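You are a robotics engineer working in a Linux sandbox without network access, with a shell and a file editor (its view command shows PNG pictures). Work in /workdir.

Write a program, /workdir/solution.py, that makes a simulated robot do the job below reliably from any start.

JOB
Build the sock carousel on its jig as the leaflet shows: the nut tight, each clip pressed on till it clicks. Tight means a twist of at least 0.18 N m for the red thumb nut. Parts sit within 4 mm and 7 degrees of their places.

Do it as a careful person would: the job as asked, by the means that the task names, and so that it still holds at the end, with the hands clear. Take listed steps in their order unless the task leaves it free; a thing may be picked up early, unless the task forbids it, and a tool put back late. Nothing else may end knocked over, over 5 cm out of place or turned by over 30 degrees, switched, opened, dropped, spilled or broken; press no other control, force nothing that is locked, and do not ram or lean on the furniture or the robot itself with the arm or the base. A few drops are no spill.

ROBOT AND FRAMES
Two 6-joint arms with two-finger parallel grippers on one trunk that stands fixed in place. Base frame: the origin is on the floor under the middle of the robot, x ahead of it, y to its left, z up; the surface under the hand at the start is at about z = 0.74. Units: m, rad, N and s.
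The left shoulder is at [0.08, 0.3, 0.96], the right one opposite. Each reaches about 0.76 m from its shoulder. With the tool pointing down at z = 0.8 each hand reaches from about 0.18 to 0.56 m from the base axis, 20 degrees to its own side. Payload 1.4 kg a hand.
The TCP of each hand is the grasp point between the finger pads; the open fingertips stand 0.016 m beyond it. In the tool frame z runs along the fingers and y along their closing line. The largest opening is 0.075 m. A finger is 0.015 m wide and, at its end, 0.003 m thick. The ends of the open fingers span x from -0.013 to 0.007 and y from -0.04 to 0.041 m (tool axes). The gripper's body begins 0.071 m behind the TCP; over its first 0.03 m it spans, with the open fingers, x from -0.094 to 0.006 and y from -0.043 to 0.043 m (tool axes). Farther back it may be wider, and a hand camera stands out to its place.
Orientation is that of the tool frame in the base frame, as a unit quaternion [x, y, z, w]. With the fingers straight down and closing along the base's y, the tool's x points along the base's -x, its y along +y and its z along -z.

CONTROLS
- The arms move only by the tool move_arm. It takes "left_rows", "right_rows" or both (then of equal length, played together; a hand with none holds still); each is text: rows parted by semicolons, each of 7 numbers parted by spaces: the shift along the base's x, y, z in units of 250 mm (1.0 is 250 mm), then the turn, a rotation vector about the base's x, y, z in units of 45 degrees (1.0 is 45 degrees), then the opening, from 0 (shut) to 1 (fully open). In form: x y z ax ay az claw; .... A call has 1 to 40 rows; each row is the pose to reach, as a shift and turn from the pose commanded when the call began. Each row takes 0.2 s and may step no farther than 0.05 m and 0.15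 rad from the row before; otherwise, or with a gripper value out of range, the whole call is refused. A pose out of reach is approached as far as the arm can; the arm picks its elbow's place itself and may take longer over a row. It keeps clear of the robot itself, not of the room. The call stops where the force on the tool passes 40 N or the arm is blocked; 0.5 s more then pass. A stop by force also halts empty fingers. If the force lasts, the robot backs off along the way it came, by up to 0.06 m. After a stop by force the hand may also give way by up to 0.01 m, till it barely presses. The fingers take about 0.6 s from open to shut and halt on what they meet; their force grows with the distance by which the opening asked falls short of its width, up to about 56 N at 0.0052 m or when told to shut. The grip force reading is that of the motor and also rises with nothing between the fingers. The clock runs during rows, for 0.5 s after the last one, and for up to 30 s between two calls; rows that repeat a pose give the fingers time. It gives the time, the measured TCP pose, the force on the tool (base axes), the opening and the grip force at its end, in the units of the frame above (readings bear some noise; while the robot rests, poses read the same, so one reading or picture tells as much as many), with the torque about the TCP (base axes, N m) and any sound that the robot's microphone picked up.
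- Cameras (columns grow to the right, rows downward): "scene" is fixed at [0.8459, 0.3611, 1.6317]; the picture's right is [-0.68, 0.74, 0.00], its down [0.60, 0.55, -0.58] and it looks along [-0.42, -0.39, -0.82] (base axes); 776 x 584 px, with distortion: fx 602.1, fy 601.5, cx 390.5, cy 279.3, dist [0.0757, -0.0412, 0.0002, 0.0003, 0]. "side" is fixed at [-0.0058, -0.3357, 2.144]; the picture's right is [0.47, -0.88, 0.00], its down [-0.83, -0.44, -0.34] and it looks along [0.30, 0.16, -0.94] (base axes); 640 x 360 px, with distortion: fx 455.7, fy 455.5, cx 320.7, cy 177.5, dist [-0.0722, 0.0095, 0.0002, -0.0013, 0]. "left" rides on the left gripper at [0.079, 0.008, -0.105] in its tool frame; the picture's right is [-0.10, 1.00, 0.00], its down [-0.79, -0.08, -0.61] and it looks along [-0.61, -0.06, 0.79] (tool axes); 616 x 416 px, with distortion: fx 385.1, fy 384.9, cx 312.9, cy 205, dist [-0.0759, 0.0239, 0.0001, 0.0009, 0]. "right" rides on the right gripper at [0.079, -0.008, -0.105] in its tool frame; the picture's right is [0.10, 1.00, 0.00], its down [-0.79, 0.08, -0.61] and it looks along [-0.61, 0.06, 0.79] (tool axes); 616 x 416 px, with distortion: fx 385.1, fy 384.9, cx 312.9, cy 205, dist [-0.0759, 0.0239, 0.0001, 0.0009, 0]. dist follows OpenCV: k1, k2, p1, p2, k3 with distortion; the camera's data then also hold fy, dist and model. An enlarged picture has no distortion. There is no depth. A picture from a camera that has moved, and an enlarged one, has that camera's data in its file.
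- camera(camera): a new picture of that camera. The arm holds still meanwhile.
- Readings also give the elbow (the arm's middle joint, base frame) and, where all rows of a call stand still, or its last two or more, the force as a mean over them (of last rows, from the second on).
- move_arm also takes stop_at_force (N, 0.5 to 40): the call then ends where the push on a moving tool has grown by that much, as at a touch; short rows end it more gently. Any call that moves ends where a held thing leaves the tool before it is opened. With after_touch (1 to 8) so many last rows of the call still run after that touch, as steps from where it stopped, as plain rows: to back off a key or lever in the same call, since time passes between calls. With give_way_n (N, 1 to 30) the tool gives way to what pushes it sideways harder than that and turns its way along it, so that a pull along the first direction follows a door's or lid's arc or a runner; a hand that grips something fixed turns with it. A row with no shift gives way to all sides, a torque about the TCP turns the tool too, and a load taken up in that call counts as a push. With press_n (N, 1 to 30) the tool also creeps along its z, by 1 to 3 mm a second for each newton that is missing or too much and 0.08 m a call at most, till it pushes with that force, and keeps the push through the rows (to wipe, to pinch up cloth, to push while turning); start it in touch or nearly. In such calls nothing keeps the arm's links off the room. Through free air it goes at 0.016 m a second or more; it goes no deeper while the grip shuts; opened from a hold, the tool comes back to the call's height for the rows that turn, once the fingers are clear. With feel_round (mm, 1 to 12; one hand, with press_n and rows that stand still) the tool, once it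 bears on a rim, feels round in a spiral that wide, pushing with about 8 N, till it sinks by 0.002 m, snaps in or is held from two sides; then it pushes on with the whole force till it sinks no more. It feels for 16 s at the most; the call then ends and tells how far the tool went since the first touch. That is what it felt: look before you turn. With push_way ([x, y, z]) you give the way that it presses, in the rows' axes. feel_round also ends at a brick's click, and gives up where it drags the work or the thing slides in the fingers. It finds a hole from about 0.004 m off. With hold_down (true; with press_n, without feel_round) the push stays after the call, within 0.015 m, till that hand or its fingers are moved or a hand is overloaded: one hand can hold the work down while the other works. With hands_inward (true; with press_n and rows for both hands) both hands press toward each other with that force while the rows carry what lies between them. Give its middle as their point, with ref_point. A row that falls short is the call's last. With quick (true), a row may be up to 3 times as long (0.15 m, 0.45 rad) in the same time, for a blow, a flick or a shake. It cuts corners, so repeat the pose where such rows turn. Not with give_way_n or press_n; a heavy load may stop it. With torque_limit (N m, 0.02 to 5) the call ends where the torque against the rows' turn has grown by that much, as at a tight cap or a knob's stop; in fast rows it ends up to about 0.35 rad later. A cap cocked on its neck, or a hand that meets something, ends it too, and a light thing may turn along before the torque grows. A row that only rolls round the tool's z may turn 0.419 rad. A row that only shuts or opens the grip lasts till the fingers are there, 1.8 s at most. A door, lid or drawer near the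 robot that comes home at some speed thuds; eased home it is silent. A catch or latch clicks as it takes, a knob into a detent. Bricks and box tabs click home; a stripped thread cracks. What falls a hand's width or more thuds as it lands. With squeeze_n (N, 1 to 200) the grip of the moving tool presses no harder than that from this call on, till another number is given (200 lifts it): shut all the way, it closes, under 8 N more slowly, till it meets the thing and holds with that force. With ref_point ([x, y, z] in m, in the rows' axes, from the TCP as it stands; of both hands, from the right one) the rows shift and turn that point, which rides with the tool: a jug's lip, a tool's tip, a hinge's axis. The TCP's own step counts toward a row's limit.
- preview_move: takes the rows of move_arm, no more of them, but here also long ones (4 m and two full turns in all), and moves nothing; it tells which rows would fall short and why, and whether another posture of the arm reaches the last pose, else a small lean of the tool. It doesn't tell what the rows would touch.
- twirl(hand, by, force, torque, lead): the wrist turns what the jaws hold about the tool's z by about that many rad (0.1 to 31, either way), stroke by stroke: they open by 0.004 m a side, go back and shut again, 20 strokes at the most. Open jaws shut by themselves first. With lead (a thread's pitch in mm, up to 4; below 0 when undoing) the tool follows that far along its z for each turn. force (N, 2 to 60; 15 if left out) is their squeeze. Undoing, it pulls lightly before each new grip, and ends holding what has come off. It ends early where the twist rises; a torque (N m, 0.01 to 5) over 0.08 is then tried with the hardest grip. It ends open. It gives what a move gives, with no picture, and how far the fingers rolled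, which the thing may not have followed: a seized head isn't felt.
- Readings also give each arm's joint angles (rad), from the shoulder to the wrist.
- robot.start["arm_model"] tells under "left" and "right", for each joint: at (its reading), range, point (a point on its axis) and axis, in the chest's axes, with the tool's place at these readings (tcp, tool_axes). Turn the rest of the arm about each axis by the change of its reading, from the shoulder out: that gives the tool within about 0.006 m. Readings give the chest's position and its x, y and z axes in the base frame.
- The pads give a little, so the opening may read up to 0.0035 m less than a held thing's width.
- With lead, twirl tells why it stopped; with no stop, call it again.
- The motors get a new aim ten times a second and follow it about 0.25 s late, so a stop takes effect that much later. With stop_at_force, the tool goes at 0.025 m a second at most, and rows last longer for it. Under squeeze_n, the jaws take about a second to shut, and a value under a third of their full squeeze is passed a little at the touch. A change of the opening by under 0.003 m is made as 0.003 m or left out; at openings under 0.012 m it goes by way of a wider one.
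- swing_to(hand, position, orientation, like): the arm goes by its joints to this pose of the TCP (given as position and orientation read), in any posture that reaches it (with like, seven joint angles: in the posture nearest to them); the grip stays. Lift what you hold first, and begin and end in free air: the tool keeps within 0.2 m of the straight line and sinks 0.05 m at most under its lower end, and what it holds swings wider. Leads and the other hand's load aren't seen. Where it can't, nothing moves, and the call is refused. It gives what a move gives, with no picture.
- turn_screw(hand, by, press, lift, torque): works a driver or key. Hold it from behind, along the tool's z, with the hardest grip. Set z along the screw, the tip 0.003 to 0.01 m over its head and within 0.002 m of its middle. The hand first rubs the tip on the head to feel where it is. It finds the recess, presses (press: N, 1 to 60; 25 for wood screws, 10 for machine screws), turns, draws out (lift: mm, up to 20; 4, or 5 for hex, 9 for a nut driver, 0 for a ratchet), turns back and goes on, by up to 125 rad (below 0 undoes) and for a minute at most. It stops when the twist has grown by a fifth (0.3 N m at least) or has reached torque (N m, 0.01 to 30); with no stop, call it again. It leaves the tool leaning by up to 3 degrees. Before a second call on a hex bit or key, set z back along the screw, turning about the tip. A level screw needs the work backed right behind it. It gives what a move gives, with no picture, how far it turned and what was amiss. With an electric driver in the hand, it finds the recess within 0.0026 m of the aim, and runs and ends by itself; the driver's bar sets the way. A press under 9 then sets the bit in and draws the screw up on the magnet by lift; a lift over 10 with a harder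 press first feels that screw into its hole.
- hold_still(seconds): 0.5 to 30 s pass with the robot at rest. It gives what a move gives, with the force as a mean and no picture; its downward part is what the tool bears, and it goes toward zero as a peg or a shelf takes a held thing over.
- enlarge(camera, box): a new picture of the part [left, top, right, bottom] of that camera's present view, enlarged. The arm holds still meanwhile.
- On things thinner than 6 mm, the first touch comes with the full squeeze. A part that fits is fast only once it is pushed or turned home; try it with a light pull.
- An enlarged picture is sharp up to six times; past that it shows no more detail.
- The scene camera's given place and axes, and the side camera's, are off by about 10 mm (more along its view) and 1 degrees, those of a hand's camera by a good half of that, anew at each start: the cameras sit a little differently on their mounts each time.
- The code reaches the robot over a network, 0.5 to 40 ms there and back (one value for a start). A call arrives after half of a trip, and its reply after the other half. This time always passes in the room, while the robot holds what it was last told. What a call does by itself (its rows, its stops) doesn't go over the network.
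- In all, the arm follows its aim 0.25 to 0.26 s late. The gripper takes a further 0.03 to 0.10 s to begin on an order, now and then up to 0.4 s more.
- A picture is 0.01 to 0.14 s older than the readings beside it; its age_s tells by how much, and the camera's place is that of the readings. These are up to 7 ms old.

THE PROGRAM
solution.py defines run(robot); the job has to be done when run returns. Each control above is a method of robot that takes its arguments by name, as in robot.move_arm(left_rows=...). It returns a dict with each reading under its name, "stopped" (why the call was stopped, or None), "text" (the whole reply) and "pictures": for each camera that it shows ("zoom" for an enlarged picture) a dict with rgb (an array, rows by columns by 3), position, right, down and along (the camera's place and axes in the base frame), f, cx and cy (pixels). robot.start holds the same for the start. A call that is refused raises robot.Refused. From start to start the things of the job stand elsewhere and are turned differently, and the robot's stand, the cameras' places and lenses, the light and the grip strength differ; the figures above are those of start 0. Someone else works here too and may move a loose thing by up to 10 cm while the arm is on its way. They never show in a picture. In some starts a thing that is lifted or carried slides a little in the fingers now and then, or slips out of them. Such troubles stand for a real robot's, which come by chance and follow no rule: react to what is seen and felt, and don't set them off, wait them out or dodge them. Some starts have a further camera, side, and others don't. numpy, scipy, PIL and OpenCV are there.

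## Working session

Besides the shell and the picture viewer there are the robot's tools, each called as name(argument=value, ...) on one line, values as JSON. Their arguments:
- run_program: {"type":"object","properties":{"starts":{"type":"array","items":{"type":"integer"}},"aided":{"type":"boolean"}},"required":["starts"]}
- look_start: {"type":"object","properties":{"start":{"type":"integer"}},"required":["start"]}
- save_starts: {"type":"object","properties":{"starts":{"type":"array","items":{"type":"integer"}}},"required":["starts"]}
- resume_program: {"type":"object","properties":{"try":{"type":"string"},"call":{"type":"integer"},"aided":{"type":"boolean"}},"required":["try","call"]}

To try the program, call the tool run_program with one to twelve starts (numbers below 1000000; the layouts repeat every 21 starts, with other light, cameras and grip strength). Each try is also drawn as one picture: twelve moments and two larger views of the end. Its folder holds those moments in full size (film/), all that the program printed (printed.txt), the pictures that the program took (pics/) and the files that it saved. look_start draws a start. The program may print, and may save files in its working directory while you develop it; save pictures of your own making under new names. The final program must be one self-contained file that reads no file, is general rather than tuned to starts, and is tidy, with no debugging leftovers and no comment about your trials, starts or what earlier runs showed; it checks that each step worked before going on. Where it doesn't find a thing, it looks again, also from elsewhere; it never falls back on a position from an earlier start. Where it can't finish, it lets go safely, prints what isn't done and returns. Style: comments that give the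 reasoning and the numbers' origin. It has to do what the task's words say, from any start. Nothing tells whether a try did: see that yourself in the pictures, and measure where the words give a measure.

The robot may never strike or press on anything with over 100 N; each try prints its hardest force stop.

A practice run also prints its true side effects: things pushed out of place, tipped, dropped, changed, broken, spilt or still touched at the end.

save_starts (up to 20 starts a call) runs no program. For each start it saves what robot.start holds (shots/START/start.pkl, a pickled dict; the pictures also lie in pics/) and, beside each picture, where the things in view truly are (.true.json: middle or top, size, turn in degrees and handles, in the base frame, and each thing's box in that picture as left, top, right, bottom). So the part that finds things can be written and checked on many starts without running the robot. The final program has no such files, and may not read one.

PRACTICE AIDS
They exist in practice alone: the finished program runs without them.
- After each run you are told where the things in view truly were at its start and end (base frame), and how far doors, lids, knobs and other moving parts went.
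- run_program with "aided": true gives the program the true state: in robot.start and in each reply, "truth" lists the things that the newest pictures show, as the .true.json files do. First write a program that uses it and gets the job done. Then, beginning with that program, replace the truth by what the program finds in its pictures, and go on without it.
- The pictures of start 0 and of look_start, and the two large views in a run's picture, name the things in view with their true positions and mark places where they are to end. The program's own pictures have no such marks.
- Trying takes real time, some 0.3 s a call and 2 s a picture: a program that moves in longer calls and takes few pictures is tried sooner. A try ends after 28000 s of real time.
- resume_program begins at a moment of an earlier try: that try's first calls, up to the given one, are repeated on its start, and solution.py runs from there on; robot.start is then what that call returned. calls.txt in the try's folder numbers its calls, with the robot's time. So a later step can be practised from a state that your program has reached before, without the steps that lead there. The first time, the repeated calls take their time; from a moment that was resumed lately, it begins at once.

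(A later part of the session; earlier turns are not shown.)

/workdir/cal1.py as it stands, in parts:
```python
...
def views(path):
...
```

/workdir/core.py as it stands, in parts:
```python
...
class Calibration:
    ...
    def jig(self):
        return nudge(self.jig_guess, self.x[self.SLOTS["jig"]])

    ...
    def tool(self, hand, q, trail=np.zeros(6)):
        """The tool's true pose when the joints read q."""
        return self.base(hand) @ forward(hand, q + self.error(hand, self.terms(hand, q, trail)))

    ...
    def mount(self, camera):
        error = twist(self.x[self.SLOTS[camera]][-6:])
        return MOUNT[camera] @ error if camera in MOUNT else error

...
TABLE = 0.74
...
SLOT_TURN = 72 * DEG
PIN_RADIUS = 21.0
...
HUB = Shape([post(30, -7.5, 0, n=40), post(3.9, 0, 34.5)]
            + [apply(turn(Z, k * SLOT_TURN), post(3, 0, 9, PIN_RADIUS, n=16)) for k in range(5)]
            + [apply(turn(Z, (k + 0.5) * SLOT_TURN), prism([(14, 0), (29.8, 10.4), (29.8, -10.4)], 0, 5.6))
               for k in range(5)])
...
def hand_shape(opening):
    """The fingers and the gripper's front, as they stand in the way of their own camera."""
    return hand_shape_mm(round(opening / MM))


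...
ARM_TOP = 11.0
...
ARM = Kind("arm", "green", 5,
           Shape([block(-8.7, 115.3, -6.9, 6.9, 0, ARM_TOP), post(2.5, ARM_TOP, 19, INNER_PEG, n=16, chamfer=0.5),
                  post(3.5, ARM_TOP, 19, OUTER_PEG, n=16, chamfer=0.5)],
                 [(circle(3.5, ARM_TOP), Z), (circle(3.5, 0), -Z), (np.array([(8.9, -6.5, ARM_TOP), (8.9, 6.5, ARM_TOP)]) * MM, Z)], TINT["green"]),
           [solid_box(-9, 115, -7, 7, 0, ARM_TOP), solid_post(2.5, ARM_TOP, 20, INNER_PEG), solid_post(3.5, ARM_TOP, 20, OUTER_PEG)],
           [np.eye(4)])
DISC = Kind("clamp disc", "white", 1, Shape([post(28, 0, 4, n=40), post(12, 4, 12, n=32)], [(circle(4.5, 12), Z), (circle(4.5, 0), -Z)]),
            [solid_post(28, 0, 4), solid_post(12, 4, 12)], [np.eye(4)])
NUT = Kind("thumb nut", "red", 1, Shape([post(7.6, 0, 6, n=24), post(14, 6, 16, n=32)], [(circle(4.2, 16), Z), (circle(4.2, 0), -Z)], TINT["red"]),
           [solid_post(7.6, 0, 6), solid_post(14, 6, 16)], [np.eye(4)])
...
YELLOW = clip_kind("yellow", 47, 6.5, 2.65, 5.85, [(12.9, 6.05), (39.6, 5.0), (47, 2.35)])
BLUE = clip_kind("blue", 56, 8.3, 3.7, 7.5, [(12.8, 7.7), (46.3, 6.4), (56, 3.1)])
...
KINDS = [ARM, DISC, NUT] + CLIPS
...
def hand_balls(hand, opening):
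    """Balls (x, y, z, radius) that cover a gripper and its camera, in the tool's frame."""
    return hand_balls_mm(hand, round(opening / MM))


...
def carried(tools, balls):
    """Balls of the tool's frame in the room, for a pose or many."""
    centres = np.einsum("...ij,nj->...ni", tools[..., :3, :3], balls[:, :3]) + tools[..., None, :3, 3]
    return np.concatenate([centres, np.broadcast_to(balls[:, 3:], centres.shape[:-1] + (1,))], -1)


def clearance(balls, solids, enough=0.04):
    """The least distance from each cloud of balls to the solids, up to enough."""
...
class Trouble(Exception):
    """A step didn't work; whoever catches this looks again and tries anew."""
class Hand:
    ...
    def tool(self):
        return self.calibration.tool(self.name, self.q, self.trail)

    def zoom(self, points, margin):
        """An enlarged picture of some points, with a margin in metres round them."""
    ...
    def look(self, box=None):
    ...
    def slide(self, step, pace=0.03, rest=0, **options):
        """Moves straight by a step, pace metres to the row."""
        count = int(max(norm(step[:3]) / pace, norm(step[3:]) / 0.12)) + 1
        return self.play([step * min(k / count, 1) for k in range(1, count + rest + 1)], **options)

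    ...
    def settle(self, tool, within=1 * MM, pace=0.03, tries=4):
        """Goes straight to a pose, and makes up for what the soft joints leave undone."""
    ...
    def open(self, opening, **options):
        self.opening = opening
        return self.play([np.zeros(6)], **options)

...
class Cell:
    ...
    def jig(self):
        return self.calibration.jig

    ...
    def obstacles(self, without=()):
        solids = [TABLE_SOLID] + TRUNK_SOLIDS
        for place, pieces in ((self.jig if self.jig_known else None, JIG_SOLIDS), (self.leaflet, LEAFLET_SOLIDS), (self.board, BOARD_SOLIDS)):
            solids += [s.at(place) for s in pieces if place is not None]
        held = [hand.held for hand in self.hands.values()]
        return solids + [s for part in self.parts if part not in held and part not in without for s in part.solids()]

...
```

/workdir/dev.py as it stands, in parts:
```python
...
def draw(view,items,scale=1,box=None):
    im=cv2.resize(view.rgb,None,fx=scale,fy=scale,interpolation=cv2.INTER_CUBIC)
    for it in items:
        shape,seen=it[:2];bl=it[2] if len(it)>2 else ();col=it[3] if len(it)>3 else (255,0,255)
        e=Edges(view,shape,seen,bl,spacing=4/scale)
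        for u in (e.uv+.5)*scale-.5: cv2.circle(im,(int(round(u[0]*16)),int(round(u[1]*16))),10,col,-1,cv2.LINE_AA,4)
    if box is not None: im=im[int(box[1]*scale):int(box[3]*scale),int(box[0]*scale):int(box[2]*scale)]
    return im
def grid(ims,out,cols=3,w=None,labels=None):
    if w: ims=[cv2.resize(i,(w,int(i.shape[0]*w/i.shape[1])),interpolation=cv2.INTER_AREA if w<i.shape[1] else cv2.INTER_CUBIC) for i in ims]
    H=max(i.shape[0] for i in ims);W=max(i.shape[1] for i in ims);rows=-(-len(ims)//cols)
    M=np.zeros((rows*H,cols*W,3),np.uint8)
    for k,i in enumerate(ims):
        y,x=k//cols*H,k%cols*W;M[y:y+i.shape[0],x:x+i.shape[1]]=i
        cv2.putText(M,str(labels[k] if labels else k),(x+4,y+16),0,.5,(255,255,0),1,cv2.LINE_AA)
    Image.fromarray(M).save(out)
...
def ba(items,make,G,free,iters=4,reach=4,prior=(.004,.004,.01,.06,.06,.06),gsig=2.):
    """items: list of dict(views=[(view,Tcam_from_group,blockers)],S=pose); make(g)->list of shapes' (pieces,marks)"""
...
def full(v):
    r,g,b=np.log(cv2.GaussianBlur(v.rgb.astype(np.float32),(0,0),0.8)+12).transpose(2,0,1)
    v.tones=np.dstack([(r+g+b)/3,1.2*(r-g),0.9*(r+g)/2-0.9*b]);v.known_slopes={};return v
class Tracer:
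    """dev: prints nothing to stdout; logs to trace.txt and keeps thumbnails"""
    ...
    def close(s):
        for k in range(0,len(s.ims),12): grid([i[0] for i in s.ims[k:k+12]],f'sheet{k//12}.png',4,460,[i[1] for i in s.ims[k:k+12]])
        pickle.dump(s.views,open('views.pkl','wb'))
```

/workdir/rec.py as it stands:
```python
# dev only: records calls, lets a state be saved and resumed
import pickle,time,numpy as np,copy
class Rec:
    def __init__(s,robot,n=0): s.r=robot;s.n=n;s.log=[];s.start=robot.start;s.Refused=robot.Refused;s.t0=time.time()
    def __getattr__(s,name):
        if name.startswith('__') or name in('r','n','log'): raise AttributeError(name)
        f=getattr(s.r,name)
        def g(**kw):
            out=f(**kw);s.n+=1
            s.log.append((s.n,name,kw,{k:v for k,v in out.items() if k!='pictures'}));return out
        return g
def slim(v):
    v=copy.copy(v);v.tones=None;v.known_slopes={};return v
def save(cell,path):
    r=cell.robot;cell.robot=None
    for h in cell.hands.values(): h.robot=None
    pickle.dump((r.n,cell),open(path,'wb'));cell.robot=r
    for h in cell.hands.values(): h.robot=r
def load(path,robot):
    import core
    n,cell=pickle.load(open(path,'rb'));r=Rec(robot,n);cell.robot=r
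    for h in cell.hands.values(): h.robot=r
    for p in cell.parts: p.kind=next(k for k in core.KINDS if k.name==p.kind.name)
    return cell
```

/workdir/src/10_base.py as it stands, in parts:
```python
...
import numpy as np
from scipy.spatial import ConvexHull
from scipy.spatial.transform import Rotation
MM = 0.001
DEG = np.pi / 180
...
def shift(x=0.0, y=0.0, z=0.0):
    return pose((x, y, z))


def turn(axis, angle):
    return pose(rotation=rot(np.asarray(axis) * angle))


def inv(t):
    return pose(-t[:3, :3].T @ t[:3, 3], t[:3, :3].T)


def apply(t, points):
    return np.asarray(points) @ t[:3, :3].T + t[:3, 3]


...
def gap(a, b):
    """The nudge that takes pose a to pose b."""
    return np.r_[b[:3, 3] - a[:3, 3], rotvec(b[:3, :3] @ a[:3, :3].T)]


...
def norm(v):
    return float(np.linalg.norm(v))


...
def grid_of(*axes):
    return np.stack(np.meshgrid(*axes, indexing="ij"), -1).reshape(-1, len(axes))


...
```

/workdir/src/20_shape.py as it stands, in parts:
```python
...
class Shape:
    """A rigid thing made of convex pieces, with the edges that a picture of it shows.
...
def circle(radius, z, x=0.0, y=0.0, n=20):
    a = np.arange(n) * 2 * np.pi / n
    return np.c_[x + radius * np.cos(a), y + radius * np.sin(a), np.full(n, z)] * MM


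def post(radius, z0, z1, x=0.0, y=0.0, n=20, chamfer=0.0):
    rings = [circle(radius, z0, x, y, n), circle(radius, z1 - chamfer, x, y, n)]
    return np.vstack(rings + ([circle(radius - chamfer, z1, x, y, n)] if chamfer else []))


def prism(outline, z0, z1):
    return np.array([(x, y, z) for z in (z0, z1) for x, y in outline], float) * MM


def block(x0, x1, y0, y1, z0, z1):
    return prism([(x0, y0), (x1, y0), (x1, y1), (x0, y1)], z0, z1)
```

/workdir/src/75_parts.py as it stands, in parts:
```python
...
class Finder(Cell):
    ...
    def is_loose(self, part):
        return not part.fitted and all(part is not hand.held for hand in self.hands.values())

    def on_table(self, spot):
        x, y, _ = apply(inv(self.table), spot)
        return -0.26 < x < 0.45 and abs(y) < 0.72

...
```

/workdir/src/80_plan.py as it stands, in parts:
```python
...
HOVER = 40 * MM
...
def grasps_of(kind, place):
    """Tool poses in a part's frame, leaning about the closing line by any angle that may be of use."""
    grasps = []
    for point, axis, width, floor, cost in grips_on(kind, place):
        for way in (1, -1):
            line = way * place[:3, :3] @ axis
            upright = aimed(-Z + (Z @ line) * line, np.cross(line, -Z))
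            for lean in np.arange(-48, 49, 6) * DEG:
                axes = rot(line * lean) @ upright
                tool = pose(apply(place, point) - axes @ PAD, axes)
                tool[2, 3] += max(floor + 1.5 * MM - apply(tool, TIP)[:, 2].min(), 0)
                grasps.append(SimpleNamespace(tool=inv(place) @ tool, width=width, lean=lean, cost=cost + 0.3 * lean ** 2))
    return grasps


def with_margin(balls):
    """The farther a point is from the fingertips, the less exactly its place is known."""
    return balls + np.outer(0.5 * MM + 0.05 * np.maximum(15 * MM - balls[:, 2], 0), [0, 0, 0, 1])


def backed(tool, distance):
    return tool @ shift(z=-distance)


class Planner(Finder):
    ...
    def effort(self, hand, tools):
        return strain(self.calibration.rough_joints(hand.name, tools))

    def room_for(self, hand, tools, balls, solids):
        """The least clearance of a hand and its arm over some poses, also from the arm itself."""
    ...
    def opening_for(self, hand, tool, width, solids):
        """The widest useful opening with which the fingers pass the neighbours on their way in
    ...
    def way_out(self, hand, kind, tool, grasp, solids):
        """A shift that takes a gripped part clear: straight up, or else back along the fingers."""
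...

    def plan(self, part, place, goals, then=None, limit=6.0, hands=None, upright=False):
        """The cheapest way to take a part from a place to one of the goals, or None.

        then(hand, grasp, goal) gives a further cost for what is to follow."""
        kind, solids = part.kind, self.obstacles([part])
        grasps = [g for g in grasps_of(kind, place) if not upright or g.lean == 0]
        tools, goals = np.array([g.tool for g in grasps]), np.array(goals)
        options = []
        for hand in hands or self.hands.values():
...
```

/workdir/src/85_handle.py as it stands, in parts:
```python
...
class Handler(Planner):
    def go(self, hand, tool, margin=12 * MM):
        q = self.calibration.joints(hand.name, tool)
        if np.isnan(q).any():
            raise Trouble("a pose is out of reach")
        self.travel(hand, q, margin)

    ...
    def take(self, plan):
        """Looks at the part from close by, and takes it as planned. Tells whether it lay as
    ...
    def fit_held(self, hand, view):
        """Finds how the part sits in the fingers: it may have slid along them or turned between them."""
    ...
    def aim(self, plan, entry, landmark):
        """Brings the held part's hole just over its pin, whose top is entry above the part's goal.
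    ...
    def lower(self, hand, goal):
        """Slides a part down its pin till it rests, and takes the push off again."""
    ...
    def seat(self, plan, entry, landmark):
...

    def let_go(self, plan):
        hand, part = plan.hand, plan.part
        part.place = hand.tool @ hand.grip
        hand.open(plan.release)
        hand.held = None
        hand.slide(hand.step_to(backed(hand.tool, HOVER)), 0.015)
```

View /workdir/v/a.png

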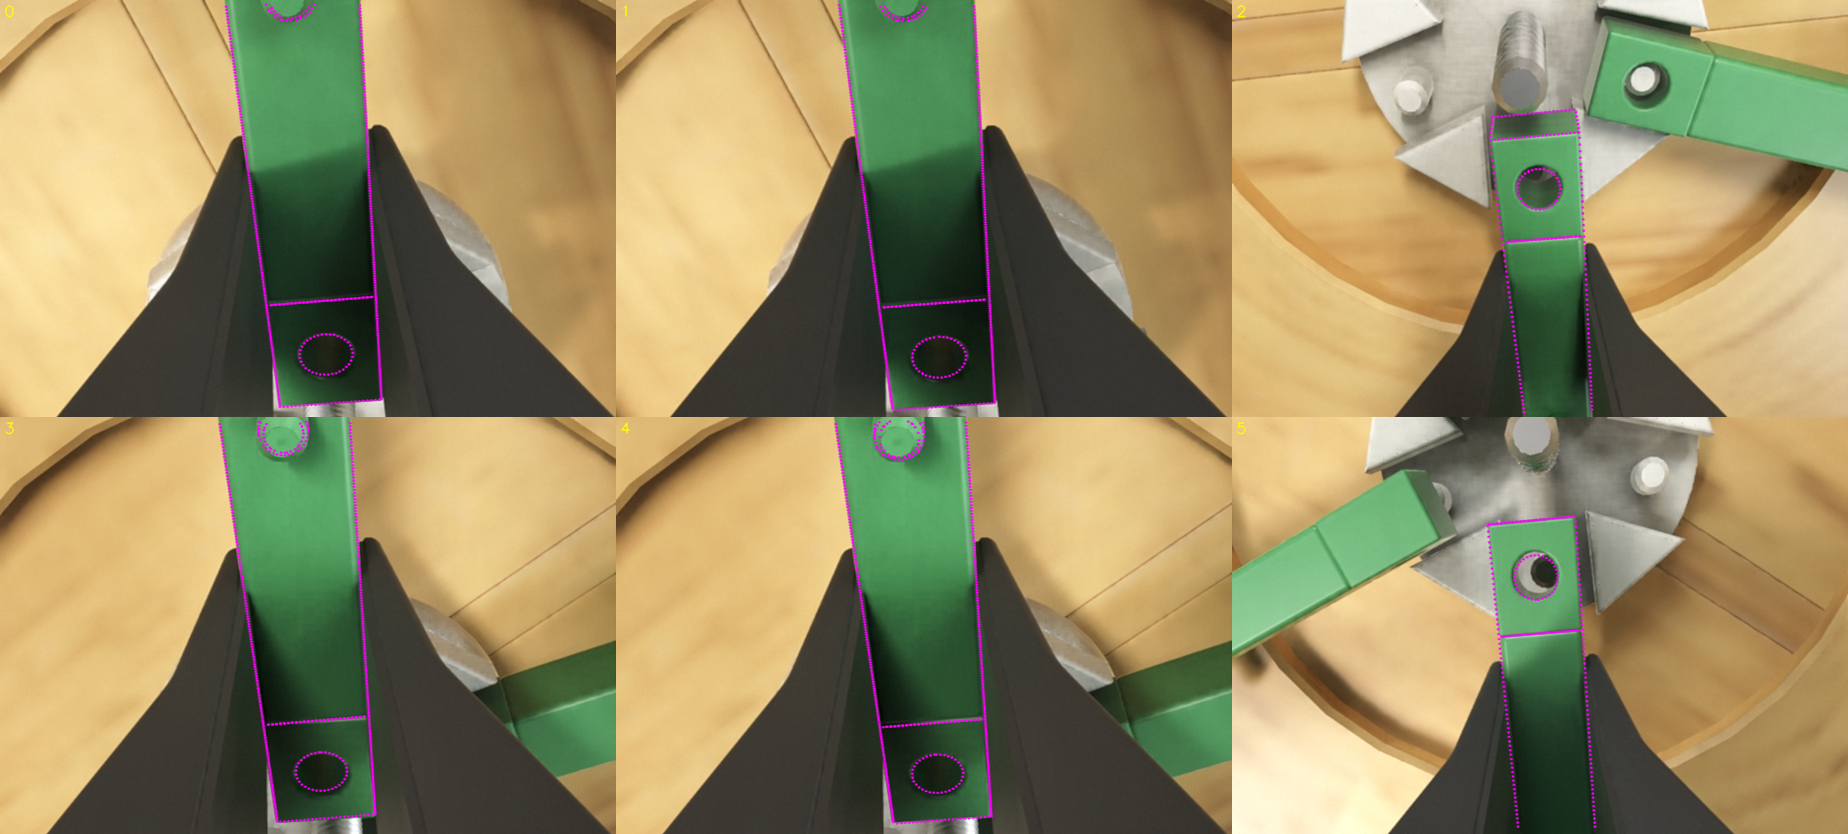

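```bash
cd /workdir && python - <<'E'
def sub(f,a,b):
    s=open(f).read();assert s.count(a)==1,(f,a,s.count(a));open(f,'w').write(s.replace(a,b))
s=open('src/80_plan.py').read()
i=s.index('    def plan(')
s=s[:i]+'''    def take_effort(self, hand, places, grasps):
        tools = np.asarray(places)[..., None, :, :] @ np.array([g.tool for g in grasps])
        return self.effort(hand, tools) + self.effort(hand, backed(tools, HOVER)) + [g.cost for g in grasps]

    def put_effort(self, hand, goals, grasps):
        tools = np.asarray(goals)[:, None] @ np.array([g.tool for g in grasps])
        return self.effort(hand, tools) + self.effort(hand, shift(z=HOVER) @ tools)

    def plan(self, part, place, goals, prices=0.0, then=None, limit=5.0):
        """The cheapest way to take a part from a place to one of the goals, or None.

        prices are the goals' own costs. then(goal) gives the cost of what is to follow, where
        the price was only a first guess at it."""
        kind, solids, grasps = part.kind, self.obstacles([part]), grasps_of(part.kind, place)
        prices, options = np.broadcast_to(prices, len(goals)), []
        for hand in self.hands.values():
            first = self.take_effort(hand, place, grasps)
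            some = np.flatnonzero(first < limit)
            if len(some):
                costs = first[some] + self.put_effort(hand, goals, [grasps[i] for i in some]) + prices[:, None]
                options += [(costs[j, i], hand, some[i], j) for j, i in np.argwhere(costs < limit)]
        options.sort(key=lambda option: option[0])
        takes, sequels, best, tried = {}, {}, None, 0
        for cost, hand, i, j in options:
            if cost >= limit - 0.1 or tried > (60 if best else 600):
                break
            grasp = grasps[i]
            if (hand, i) not in takes:
                opening, extra = self.opening_for(hand, place @ grasp.tool, grasp.width, solids)
                out = self.way_out(hand, kind, place @ grasp.tool, grasp, solids) if opening else None
                takes[hand, i] = opening, out, np.inf if out is None else extra + 0.3 * (1 - out[2] / HOVER)
            opening, out, extra = takes[hand, i]
            cost += extra
            if cost + sequels.get(j, 0) >= limit:
                continue
            tried += 1
            if self.room_for(hand, [shift(z=d * HOVER) @ goals[j] @ grasp.tool for d in (0, 0.4, 1)],
                             with_margin(hand_balls(hand.name, grasp.width)), solids) < 0:
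                continue
            release, extra = self.opening_for(hand, goals[j] @ grasp.tool, grasp.width, solids)
            cost += extra / 2
            if then and cost < limit and j not in sequels:
                sequels[j] = max(then(goals[j]) - prices[j], 0)
            cost += sequels.get(j, 0)
            if cost < limit:
                limit = cost
                best = SimpleNamespace(cost=cost, hand=hand, part=part, place=place, grasp=grasp, opening=opening, out=out,
                                       goal=goals[j], release=release, final=then is None)
        return best

    def plan_via(self, part, place, stops, goals, limit=8.0):
        """A plan to set a part down at one of the stops, from which it can be taken to a goal."""
        if not len(stops):
            return None
        grasps = grasps_of(part.kind, stops[0])
        prices = np.min([self.take_effort(hand, stops, grasps) + self.put_effort(hand, goals, grasps).min(axis=0)
                         for hand in self.hands.values()], axis=(0, 2))

        def then(stop):
            sequel = self.plan(part, stop, goals)
            return sequel.cost if sequel else np.inf

        return self.plan(part, place, stops, prices, then, limit)

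    def table_stops(self, part):
        """Places on the bare table, well clear of everything, where a part can be laid."""
        kind, solids = part.kind, self.obstacles([part])[1:]
        rest = min(kind.rests, key=lambda rest: norm(rest[2, :3] - part.place[2, :3]))
        spots = grid_of(np.arange(0.26, 0.56, 0.04), np.arange(-0.56, 0.57, 0.04), [TABLE + 10 * MM])
        room = clearance(np.c_[spots, 0 * spots[:, 0]][:, None], solids, 0.1)
        spots = spots[(room > 0.035) & [self.on_table(s, 0.07) for s in spots]]
        spots = spots[self.random.permutation(len(spots))[:40]]
        stops = np.array([on_table(x, y, yaw) @ rest for x, y, _ in spots for yaw in np.arange(0, 360, 30) * DEG])
        return stops[clearance(carried(stops, kind.balls), solids) > 0.022] if len(stops) else stops
'''
open('src/80_plan.py','w').write(s)
sub('src/80_plan.py','''                grasps.append(SimpleNamespace(tool=inv(place) @ tool, width=width, lean=lean, cost=cost + 0.3 * lean ** 2))''',
'''                tool = inv(place) @ tool
                # With the camera on the far side from an arm's hole, the fingers hide the pin.
                blind = kind is ARM and tool[0, 0] > 0
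                grasps.append(SimpleNamespace(tool=tool, width=width, lean=lean, cost=cost + 0.3 * lean ** 2 + 0.6 * blind))''')
sub('src/75_parts.py','''    def on_table(self, spot):
        x, y, _ = apply(inv(self.table), spot)
        return -0.26 < x < 0.45 and abs(y) < 0.72''','''    def on_table(self, spot, margin=-0.02):
        x, y, _ = apply(inv(self.table), spot)
        return -0.235 + margin < x < 0.43 - margin and abs(y) < 0.7 - margin''')
sub('src/85_handle.py','''    def let_go(self, plan):''','''    def set_down(self, plan):
        """Puts the held part down on a level top, with a light touch."""
        hand = plan.hand
        self.go(hand, shift(z=20 * MM) @ plan.goal @ inv(hand.grip))
        self.fit_held(hand, hand.zoom(apply(hand.tool @ hand.grip, plan.part.kind.shape.corners), 8 * MM))
        hand.settle(shift(z=5 * MM) @ plan.goal @ inv(hand.grip), 2 * MM, 0.01, 2)
        hand.slide(np.r_[0, 0, -gap(plan.goal, hand.tool @ hand.grip)[2] - 4 * MM, 0, 0, 0], 4 * MM, rest=1)
        self.trace("set", None, gap(plan.goal, hand.tool @ hand.grip) / ([MM] * 3 + [DEG] * 3), hand.reply[hand.name + "_wrist_force"])
        self.let_go(plan)
        plan.part.place = plan.goal

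    def let_go(self, plan):''')
sub('src/10_base.py','from scipy.spatial import ConvexHull','from scipy.optimize import linear_sum_assignment\nfrom scipy.spatial import ConvexHull')
E
cat > src/90_build.py <<'E'


# ---------------------------------------------------------------- building the carousel

class Builder(Handler):

    def loose(self, kind):
        return [part for part in self.parts if part.kind is kind and self.is_loose(part)]

    def fitted(self, kind):
        return [part for part in self.parts if part.kind is kind and part.fitted]

    def vacant(self, kind, places):
        return [place for place in places if all(norm(part.place[:3, 3] - place[:3, 3]) > 8 * MM for part in self.fitted(kind))]

    def plan_for(self, parts, goals):
        """The cheapest plan for any of the parts; by way of the table if none goes straight."""
        plans = [self.plan(part, part.place, goals) for part in parts]
        if not any(plans):
            plans = [self.plan_via(part, part.place, self.table_stops(part), goals) for part in parts]
        if not any(plans):
            raise Trouble(f"no {parts[0].kind.name} can be reached")
        return min(filter(None, plans), key=lambda plan: plan.cost)

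    def fetch(self, choose):
        """Takes a part in hand by the plan that choose() makes, laying it down on the way where
        the plan says so. Returns the plan that ends at its goal."""
        for _ in range(8):
            plan = choose()
            self.trace("plan", None, plan.part.kind.name, plan.final, plan.cost, plan.hand.name, round(plan.grasp.lean / DEG), plan.grasp.tool[:3, 3] / MM, plan.grasp.tool[:3, 0], plan.opening, plan.goal[:3, 3] / MM)
            if self.take(plan):
                if plan.final:
                    return plan
                self.set_down(plan)
        raise Trouble("a part couldn't be fetched")

    def choose_arm(self):
        """The wrist can't turn every arm to every slot, so all are matched before one is taken."""
        arms = self.loose(ARM)
        slots = self.vacant(ARM, [self.jig @ turn(Z, k * SLOT_TURN) @ shift(PIN_RADIUS * MM) for k in range(5)])
        plans = [[self.plan(arm, arm.place, [slot]) for slot in slots] for arm in arms]
        costs = np.array([[plan.cost if plan else 9.0 for plan in row] for row in plans])
        i, j = min(zip(*linear_sum_assignment(costs)), key=lambda pair: costs[pair])
        return plans[i][j] or self.plan_for(arms, slots)

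    def finish(self, plan):
        self.let_go(plan)
        plan.part.fitted, plan.part.place = True, plan.goal
        self.trace("after", plan.hand.look(), [(plan.part.kind.shape, plan.goal)])

    def fit_arm(self):
        plan = self.fetch(self.choose_arm)
        self.lower(plan.hand, self.seat(plan, 9 * MM, (HUB, self.jig)))
        self.finish(plan)

    def on_stud(self, height):
        return [self.jig @ turn(Z, a * DEG) @ shift(z=height * MM) for a in range(0, 360, 15)]

    def fit_disc(self):
        plan = self.fetch(lambda: self.plan_for(self.loose(DISC), self.on_stud(ARM_TOP)))
        self.lower(plan.hand, self.seat(plan, 23.5 * MM, (HUB, self.jig)))
        self.finish(plan)

    def rim_stops(self):
        """Places on the jig's rim, between the arms, where a clip can be stood up."""
        return np.array([self.jig @ turn(Z, (k + 0.5) * SLOT_TURN + aside * DEG) @ shift(r * MM) @ turn(Z, yaw * DEG)
                         for k in range(5) for r, aside in ((112, -10), (112, 10), (88, 0)) for yaw in range(0, 360, 15)])
E
python build.py
cat > solution.py <<'E'
import sys,os,time,pickle
os.environ['OMP_NUM_THREADS']='1'
sys.path.insert(0,'/workdir')
from dev import *
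import rec
cv2.setNumThreads(1)
def run(robot):
    c=rec.load('/workdir/s2.pkl',robot);c.__class__=Builder;r=c.robot;tr=Tracer();Handler.trace=lambda s,*a:tr(s,*a)
    try:
      for k in range(5): c.fit_arm()
      rec.save(c,'arms.pkl')
      c.fit_disc()
      rec.save(c,'disc.pkl')
      pl=c.fetch(lambda:c.plan_for(c.loose(NUT),c.on_stud(34.5)))
      c.go(pl.hand,shift(z=.016)@pl.goal@inv(pl.hand.grip));pl.goal=c.aim(pl,0,(HUB,c.jig))
      c.cur=pl;rec.save(c,'nut.pkl')
    finally:
        tr.close();pickle.dump(r.log,open('log.pkl','wb'))
E
python - <<'E'
from dev import *
import rec,time
n,c=pickle.load(open('s2.pkl','rb'));c.__class__=Builder
for p in c.parts: p.kind=next(k for k in KINDS if k.name==p.kind.name)
def show(pl): print(pl and (round(pl.cost,2),pl.final,pl.hand.name,round(pl.grasp.lean/DEG),pl.grasp.tool[:3,3]/MM,pl.opening,pl.goal[:3,3]),round(time.time()-t,1))
t=time.time();show(c.choose_arm())
p=c.loose(ARM)[0];t=time.time();show(c.plan_via(p,p.place,c.table_stops(p),[c.jig@turn(Z,3*SLOT_TURN)@shift(.021)]))
t=time.time();show(c.plan_for(c.loose(NUT),c.on_stud(34.5)))
pegs=[c.jig@turn(Z,k*SLOT_TURN)@shift(.1236,0,.011)@turn(Z,a) for k in range(5) for a in (0,np.pi)]
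for p in c.loose(BLUE)+c.loose(YELLOW): t=time.time();show(c.plan_via(p,p.place,c.rim_stops(),pegs))
E
```

```text
(np.float64(0.0), True, 'left', 0, array([22.521, -0.002, 16.933]), 0.0298, array([0.37, 0.03, 0.82])) 1.9
(np.float64(0.78), False, 'left', -42, array([28.321, -0.036, 17.098]), 0.0298, array([0.54 , 0.267, 0.74 ])) 0.5
(np.float64(0.08), True, 'left', -30, array([-4.401,  1.18 , 23.02 ]), 0.044, array([0.363, 0.05 , 0.854])) 0.0
(np.float64(0.03), False, 'right', 12, array([-10.986,  -0.004,  42.316]), np.float64(0.031100000000000003), array([ 0.441, -0.031,  0.82 ])) 0.4
(np.float64(0.44), False, 'right', 12, array([-9.9  ,  0.   , 26.699]), np.float64(0.031100000000000003), array([ 0.434, -0.002,  0.82 ])) 0.7
None 0.7
(np.float64(0.03), False, 'right', 12, array([-10.979,   0.005,  42.312]), np.float64(0.031100000000000003), array([ 0.441, -0.031,  0.82 ])) 0.4
(np.float64(0.08), False, 'right', -30, array([-11.518,  -0.005,  44.238]), np.float64(0.031100000000000003), array([ 0.31 , -0.049,  0.82 ])) 0.2
None 0.7
(np.float64(0.03), False, 'right', 6, array([-11.061,   0.04 ,  35.306]), np.float64(0.027500000000000004), array([0.464, 0.001, 0.82 ])) 0.3
None 0.9
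(np.float64(0.56), False, 'right', 12, array([ 0.   ,  9.881, 22.767]), np.float64(0.0235), array([0.464, 0.001, 0.82 ])) 0.5
None 0.2
```

resume_program(try="006_start2", call=76)

```text
start 2: the program crashed; ended at 273 s after 128 calls; force stops 0; side effects: hk carousel arm is still touched; picture: runs/013_start2/film.png
truly, at the start (base frame, m): carousel arm middle [0.364, 0.24, 0.75], turned 120.0 degrees; carousel arm middle [0.477, 0.269, 0.75], turned 130.0 degrees; carousel arm middle [0.332, 0.343, 0.75], turned -161.0 degrees; carousel arm middle [0.223, 0.476, 0.75], turned 22.0 degrees; carousel arm middle [0.417, 0.485, 0.75], turned 81.0 degrees; clamp disc middle [0.335, 0.455, 0.746], turned -21.0 degrees; red thumb nut middle [0.636, 0.311, 0.748], turned 156.0 degrees; yellow sock clip middle [0.434, -0.331, 0.747], turned -133.0 degrees; yellow sock clip middle [0.178, -0.096, 0.746], turned 103.0 degrees; yellow sock clip middle [0.504, -0.066, 0.746], turned 2.0 degrees; yellow sock clip middle [0.478, -0.247, 0.758], turned -16.0 degrees; yellow sock clip middle [0.327, -0.152, 0.746], turned 2.0 degrees; blue sock clip middle [0.382, -0.259, 0.76], turned -76.0 degrees; blue sock clip middle [0.316, -0.355, 0.748], turned -64.0 degrees; blue sock clip middle [0.178, -0.334, 0.748], turned 47.0 degrees; blue sock clip middle [0.526, -0.149, 0.748], turned -86.0 degrees
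truly, at the end (base frame, m): carousel arm middle [0.381, 0.128, 0.843], turned 72.0 degrees; carousel arm middle [0.477, 0.269, 0.75], turned 130.0 degrees; carousel arm middle [0.302, 0.095, 0.83], turned 144.0 degrees; carousel arm middle [0.305, 0.007, 0.83], turned -143.0 degrees; carousel arm middle [0.386, -0.019, 0.83], turned -72.0 degrees; clamp disc middle [0.335, 0.455, 0.746], turned -21.0 degrees; red thumb nut middle [0.636, 0.311, 0.748], turned 156.0 degrees; yellow sock clip middle [0.434, -0.331, 0.747], turned -133.0 degrees; yellow sock clip middle [0.178, -0.096, 0.746], turned 103.0 degrees; yellow sock clip middle [0.504, -0.066, 0.746], turned 2.0 degrees; yellow sock clip middle [0.478, -0.247, 0.758], turned -16.0 degrees; yellow sock clip middle [0.327, -0.152, 0.746], turned 2.0 degrees; blue sock clip middle [0.382, -0.259, 0.76], turned -76.0 degrees; blue sock clip middle [0.316, -0.355, 0.748], turned -64.0 degrees; blue sock clip middle [0.178, -0.334, 0.748], turned 47.0 degrees; blue sock clip middle [0.526, -0.149, 0.748], turned -86.0 degrees
Traceback (most recent call last):
  File "solution.py", line 10, in run
    for k in range(5): c.fit_arm()
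                       ~~~~~~~~~^^
  File "/workdir/core.py", line 1865, in fit_arm
    self.lower(plan.hand, self.seat(plan, 9 * MM, (HUB, self.jig)))
                          ~~~~~~~~~^^^^^^^^^^^^^^^^^^^^^^^^^^^^^^^
  File "/workdir/core.py", line 1794, in seat
    raise Trouble("the " + plan.part.kind.name + " doesn't go on")
core.Trouble: the arm doesn't go on
```

```bash
cd /workdir && d=$(ls -d runs/* | tail -1); echo $d; grep -v " tap \| after" $d/trace.txt | cut -c1-150; grep -c " tap " $d/trace.txt; ls $d
```

```text
runs/013_start2
76 plan arm True 0.0 left 0 [22.52 -0.   16.93] [-1. -0.  0.] 0.0298 [369.66  30.24 820.  ]
79 pin [0.79 0.67]
83 take [-1.42  1.52 -0.1  -1.88 -1.09  1.93] 0.0129 59.1 [0.0, 0.1, 1.4]
89 held 0.61 [ 1.26  0.54 -1.18 -0.24 -1.39  0.04]
89 target 0.47 [-0.28 -0.83  0.33]
93 lower [-0.01 -1.35  2.1   0.07 -0.12  0.07] [-0.8, 0.5, 5.9]
94 lower [ 0.11 -1.    1.7   0.03 -0.31  0.05] [2.9, -4.0, 7.8]
95 lower [ 0.05 -0.81  1.35 -0.15 -0.57  0.17] [1.0, -2.3, 8.3]
98 plan arm True 0.0526 left 24 [26.53  0.03 17.41] [-0.91  0.    0.41] 0.0298 [346.2   37.93 820.  ]
101 pin [0.81 0.61]
105 take [ 1.02  0.51  0.38  4.6  -3.06  0.61] 0.0129 58.7 [-0.3, 0.9, 1.2]
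110 held 0.65 [-0.84  0.42  0.37  0.14 -1.94  0.39]
110 target 0.38 [-0.28 -0.49  0.63]
114 lower [-0.3  -1.46  2.73 -0.45 -0.18  0.05] [-1.4, 0.1, 4.9]
115 lower [ 0.26 -2.03  1.63 -0.53 -0.32  0.02] [-0.9, 0.2, 7.5]
116 lower [ 0.96 -2.07 -0.09 -0.56 -0.57 -0.07] [-3.7, 2.1, 11.1]
119 plan arm True 0.6 left 0 [21.48  0.   16.8 ] [ 1. -0.  0.] 0.0298 [346.26  62.61 820.  ]
123 pin [0.79 0.61]
127 take [-1.51 -0.22  0.88 -0.79  4.87 -3.74] 0.0132 58.9 [0.0, 0.8, 0.3]
131 held 0.72 [-0.72  0.71  1.31 -0.91  1.01 -0.29]
131 target 0.0 [ 2.  -3.5  0. ]
140 lower [-0.28 -0.66  2.37 -0.58 -0.42  0.1 ] [2.0, 0.1, 2.7]
141 lower [-0.78 -0.44  0.99 -0.58 -0.42  0.1 ] [0.5, 0.6, 5.7]
144 plan arm True 0.7817 left -42 [28.32 -0.04 17.1 ] [ 0.74  0.   -0.67] 0.0298 [369.76  70.18 820.  ]
147 pin [0.72 0.59]
150 take [-1.14  0.38 -0.48  4.04  1.38  6.74] 0.0129 58.7 [-0.7, 0.5, 0.1]
154 held 0.44 [-0.71  0.69 -1.27 -0.95 -0.15  0.45]
154 target 0.47 [-0.26  1.84  0.  ]
172 held 0.51 [-0.71 -0.15  0.93  0.2   0.16  0.37]
172 target 0.43 [0.13 1.88 0.46]
189 held 0.52 [-0.05 -0.08  0.08  0.29 -0.04 -0.13]
189 target 0.44 [-0.03  1.65  0.43]
44
calls.txt
film
film.png
log.pkl
pics
printed.txt
sheet0.png
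sheet1.png
solution.py
trace.txt
views.pkl
```

```bash
cd /workdir && awk '$2=="tap" && $1>150' runs/013_start2/trace.txt | head -26 | cut -c1-70
```

```text
157 tap [2.06 0.04] 0.858 [1.0, -0.3, 3.4]
158 tap [ 1.18 -1.75] 0.6632 [1.0, 0.6, 4.3]
159 tap [-2.68 -1.41] 0.6555 [3.6, -0.1, 3.9]
160 tap [-1.57 -0.19] 0.4906 [-1.0, 0.0, 2.5]
161 tap [ 0.09 -0.17] 1.0859 [0.9, -1.3, 2.8]
162 tap [-0.99  0.75] 0.95 [-0.2, 0.0, 3.8]
163 tap [1.06 0.16] 0.9938 [-0.5, 0.3, 1.2]
164 tap [0.54 0.28] 1.0521 [0.2, -0.4, 2.5]
165 tap [0.39 0.35] 1.179 [1.9, 0.9, 5.1]
166 tap [ 0.52 -1.11] 0.7071 [1.8, 0.4, 3.5]
167 tap [-1.   -2.49] -1.3021 [1.2, 0.3, 0.6]
168 tap [-1.25 -1.7 ] -1.7426 [0.3, -0.7, 1.4]
175 tap [ 1.52 -1.16] 0.282 [0.8, 1.0, 2.2]
176 tap [-0.81 -0.92] 0.2006 [-0.1, 0.2, 3.5]
177 tap [ 0.23 -0.83] 0.1696 [0.5, 1.1, 2.4]
178 tap [ 0.1  -0.41] 0.2336 [2.0, 0.6, 2.8]
179 tap [-1.91  1.33] 0.1864 [0.8, 0.1, 3.2]
180 tap [0.96 0.39] 0.1844 [0.3, -0.1, 2.2]
181 tap [-1.38  2.1 ] 0.3518 [1.4, 0.9, 2.2]
182 tap [2.35 0.93] 0.1425 [-0.3, -0.2, 0.7]
183 tap [0.14 1.86] 0.2066 [0.7, 0.8, 3.0]
184 tap [0.69 1.67] 0.199 [0.7, 0.2, 2.6]
185 tap [-2.58  0.63] 0.0735 [1.7, 0.5, 3.2]
186 tap [ 0.24 -0.51] 0.0761 [-0.7, 1.1, 2.5]
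192 tap [0.67 0.82] 0.2384 [0.8, 1.0, 2.8]
193 tap [ 2.28 -0.3 ] 0.386 [0.3, -0.3, 0.8]
```

View /workdir/runs/013_start2/sheet1.png

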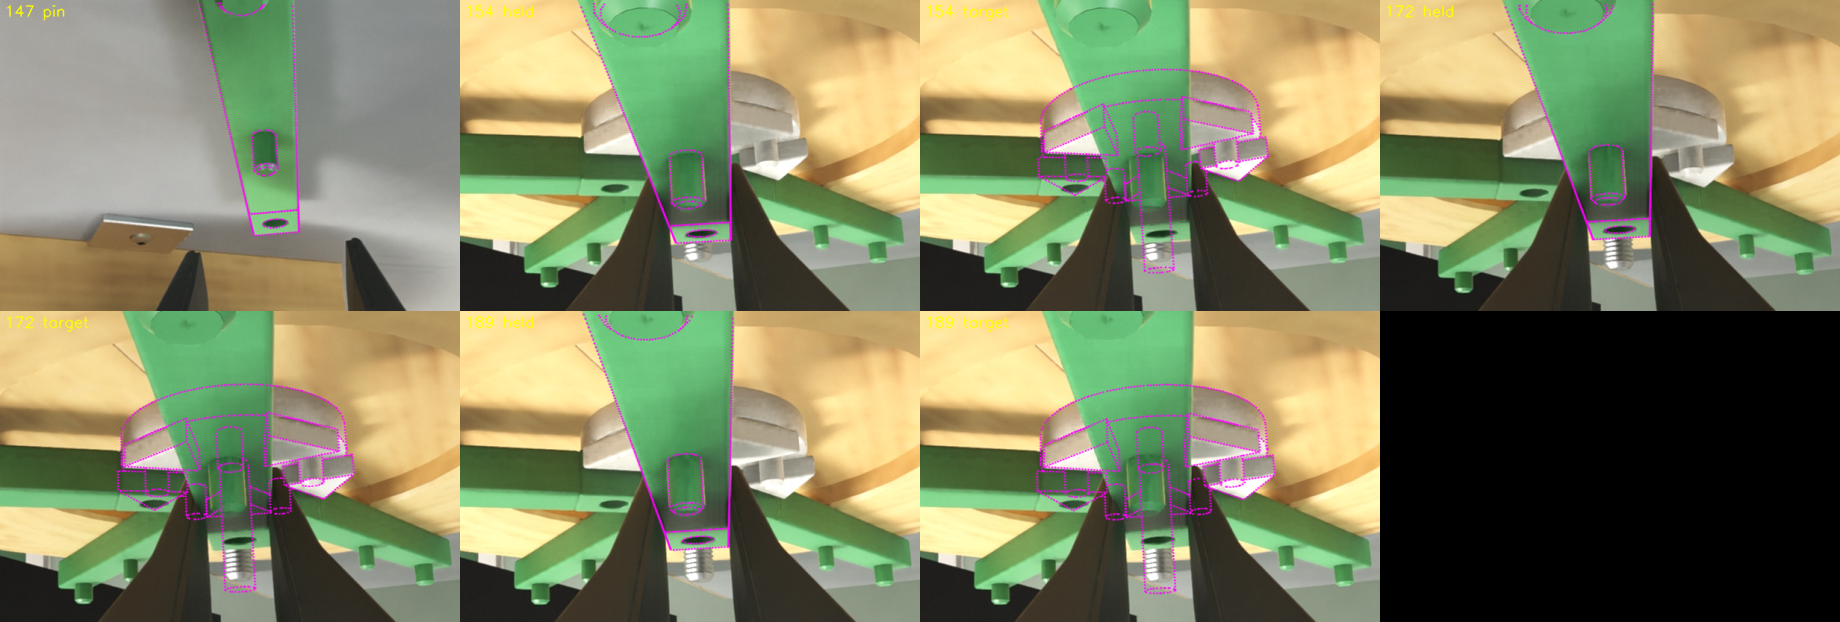

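```bash
cd /workdir && cat > ref1.py <<'E'
from dev import *
n,c=pickle.load(open('s2.pkl','rb'));c.parts=[]
V=[x for r in('012','013') for x in pickle.load(open(f'runs/{r}_start2/views.pkl','rb'))]
own=inv(c.calibration.mount('left'))
def hub(g):
    return [([post(g['R'],-g['T'],0,n=40),post(g['sr'],0,g['sh'],chamfer=g['sc'])]+[apply(turn(Z,k*SLOT_TURN),post(g['pr'],0,g['ph'],g['P'],n=16,chamfer=g['pc'])) for k in range(5)]
      +[apply(turn(Z,(k+.5)*SLOT_TURN),prism([(g['w0'],0),(g['w1'],g['wy']),(g['w1'],-g['wy'])],0,g['wh'])) for k in range(5)],[])]
G=dict(R=30,T=7.5,sr=3.9,sh=33,sc=.6,pr=3,ph=9,P=21,pc=.5,w0=14,w1=29.8,wy=10.4,wh=5.6)
items=[];last=None
for n,tag,v,P,H in V:
    if n==79: placed=[]
    if tag=='after': placed=placed+[P[0]]
    if tag=='target' and n not in(87,103,145,131):
        full(v);bl=[(hand_shape(v.opening),own,1.2*MM),(ARM.shape,own@H['left'][0],1.5*MM)]+[(ARM.shape,inv(v.pose)@p,2.5*MM) for p in placed]
        items.append(dict(views=[(v,inv(v.pose),bl)],S=P[0],prior=(.0012,)*3+(.006,)*3))
for v_ in pickle.load(open('runs/005_start0/log.pkl','rb')) if 0 else []: pass
print(len(items))
G=ba(items,hub,G,list(G),4,6);G=ba(items,hub,G,list(G),3,3)
for it in items: print(gap(c.jig,it['S'])/([MM]*3+[DEG]*3),round(it['score'],2))
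sh=Shape(*hub(G)[0])
grid([draw(it['views'][0][0],[(sh,it['views'][0][1]@it['S'],it['views'][0][2])]) for it in items[:6]],'v/a.png',3)
def octo(w,h,ch,x0,x1): return np.array([(x,s*y,z) for x in(x0,x1) for s in(1,-1) for y,z in((w-ch,0),(w,ch),(w,h-ch),(w-ch,h))])*MM
def arm(g):
    return [([block(g['x0'],g['x1'],-g['hw'],g['hw'],0,g['hh']),block(g['x1'],g['x2'],-g['bw'],g['bw'],g['b0'],g['bh']),post(g['r1'],g['bh'],g['h1'],g['p1'],n=16,chamfer=.5),post(g['r2'],g['bh'],g['h1'],g['p2'],n=16,chamfer=.5)],[(circle(g['hr'],g['hh']),Z)])]
A=dict(x0=-8.7,x1=8.9,x2=115.3,hw=7,hh=11,bw=6.6,b0=0.01,bh=11.01,r1=2.5,r2=3.5,h1=19,p1=51.7,p2=102.6,hr=3.7)
items=[]
for n,tag,v,P,H in V:
    full(v);bl=[(hand_shape(v.opening),own,1.2*MM)]
    if tag=='pin' and n not in(157,160): items.append(dict(views=[(v,inv(v.pose),bl)],S=P[0],prior=(.004,.004,.0015,.01,.01,.05)))
    if tag=='held' and n!=145: items.append(dict(views=[(v,inv(v.pose),bl)],S=P[0],prior=(.002,.002,.002,.03,.03,.03)))
fr=[k for k in A if k not in('b0',)]
A=ba(items,arm,A,fr,4,5);A=ba(items,arm,A,fr,3,3)
print([round((it['S'][2,3]-TABLE)/MM,1) for it in items if it['S'][2,3]<.78])
E
python ref1.py
```

```text
7
score 0.648 {'R': 30.05, 'T': 7.61, 'sr': 3.9, 'sh': 32.9, 'sc': 0.87, 'pr': 3.06, 'ph': 8.89, 'P': 21.1, 'pc': 0.02, 'w0': 14.05, 'w1': 29.93, 'wy': 10.44, 'wh': 5.54}
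score 0.532 {'R': 30.05, 'T': 7.6, 'sr': 3.92, 'sh': 32.98, 'sc': 0.98, 'pr': 3.06, 'ph': 8.93, 'P': 21.11, 'pc': 0.02, 'w0': 14.06, 'w1': 29.92, 'wy': 10.45, 'wh': 5.57}
[ 1.15  -0.448 -0.264 -0.096 -0.358 -0.613] 0.56
[ 0.476 -0.29   0.277 -0.032 -0.3    0.152] 0.55
[-0.292 -0.891  0.045  0.221 -0.139  0.206] 0.51
[-0.282 -0.6    0.458 -0.145 -0.479 -0.589] 0.57
[-0.342  1.825  0.102  0.176  0.213  0.271] 0.51
[0.216 2.664 0.931 0.067 0.143 0.85 ] 0.51
[-0.031  1.948  0.638  0.044  0.025  0.722] 0.51
score 0.767 {'x0': -8.4, 'x1': 9.14, 'x2': 114.95, 'hw': 6.93, 'hh': 11.55, 'bw': 6.86, 'b0': 0.01, 'bh': 11.56, 'r1': 2.45, 'r2': 3.64, 'h1': 19.37, 'p1': 51.81, 'p2': 102.81, 'hr': 3.65}
score 0.689 {'x0': -8.41, 'x1': 9.16, 'x2': 114.54, 'hw': 6.94, 'hh': 11.56, 'bw': 6.87, 'b0': 0.01, 'bh': 11.57, 'r1': 2.44, 'r2': 3.69, 'h1': 19.32, 'p1': 51.88, 'p2': 102.93, 'hr': 3.65}
[np.float64(2.6), np.float64(4.3), np.float64(1.8), np.float64(7.5), np.float64(4.6), np.float64(6.6), np.float64(2.6), np.float64(-0.6)]
```

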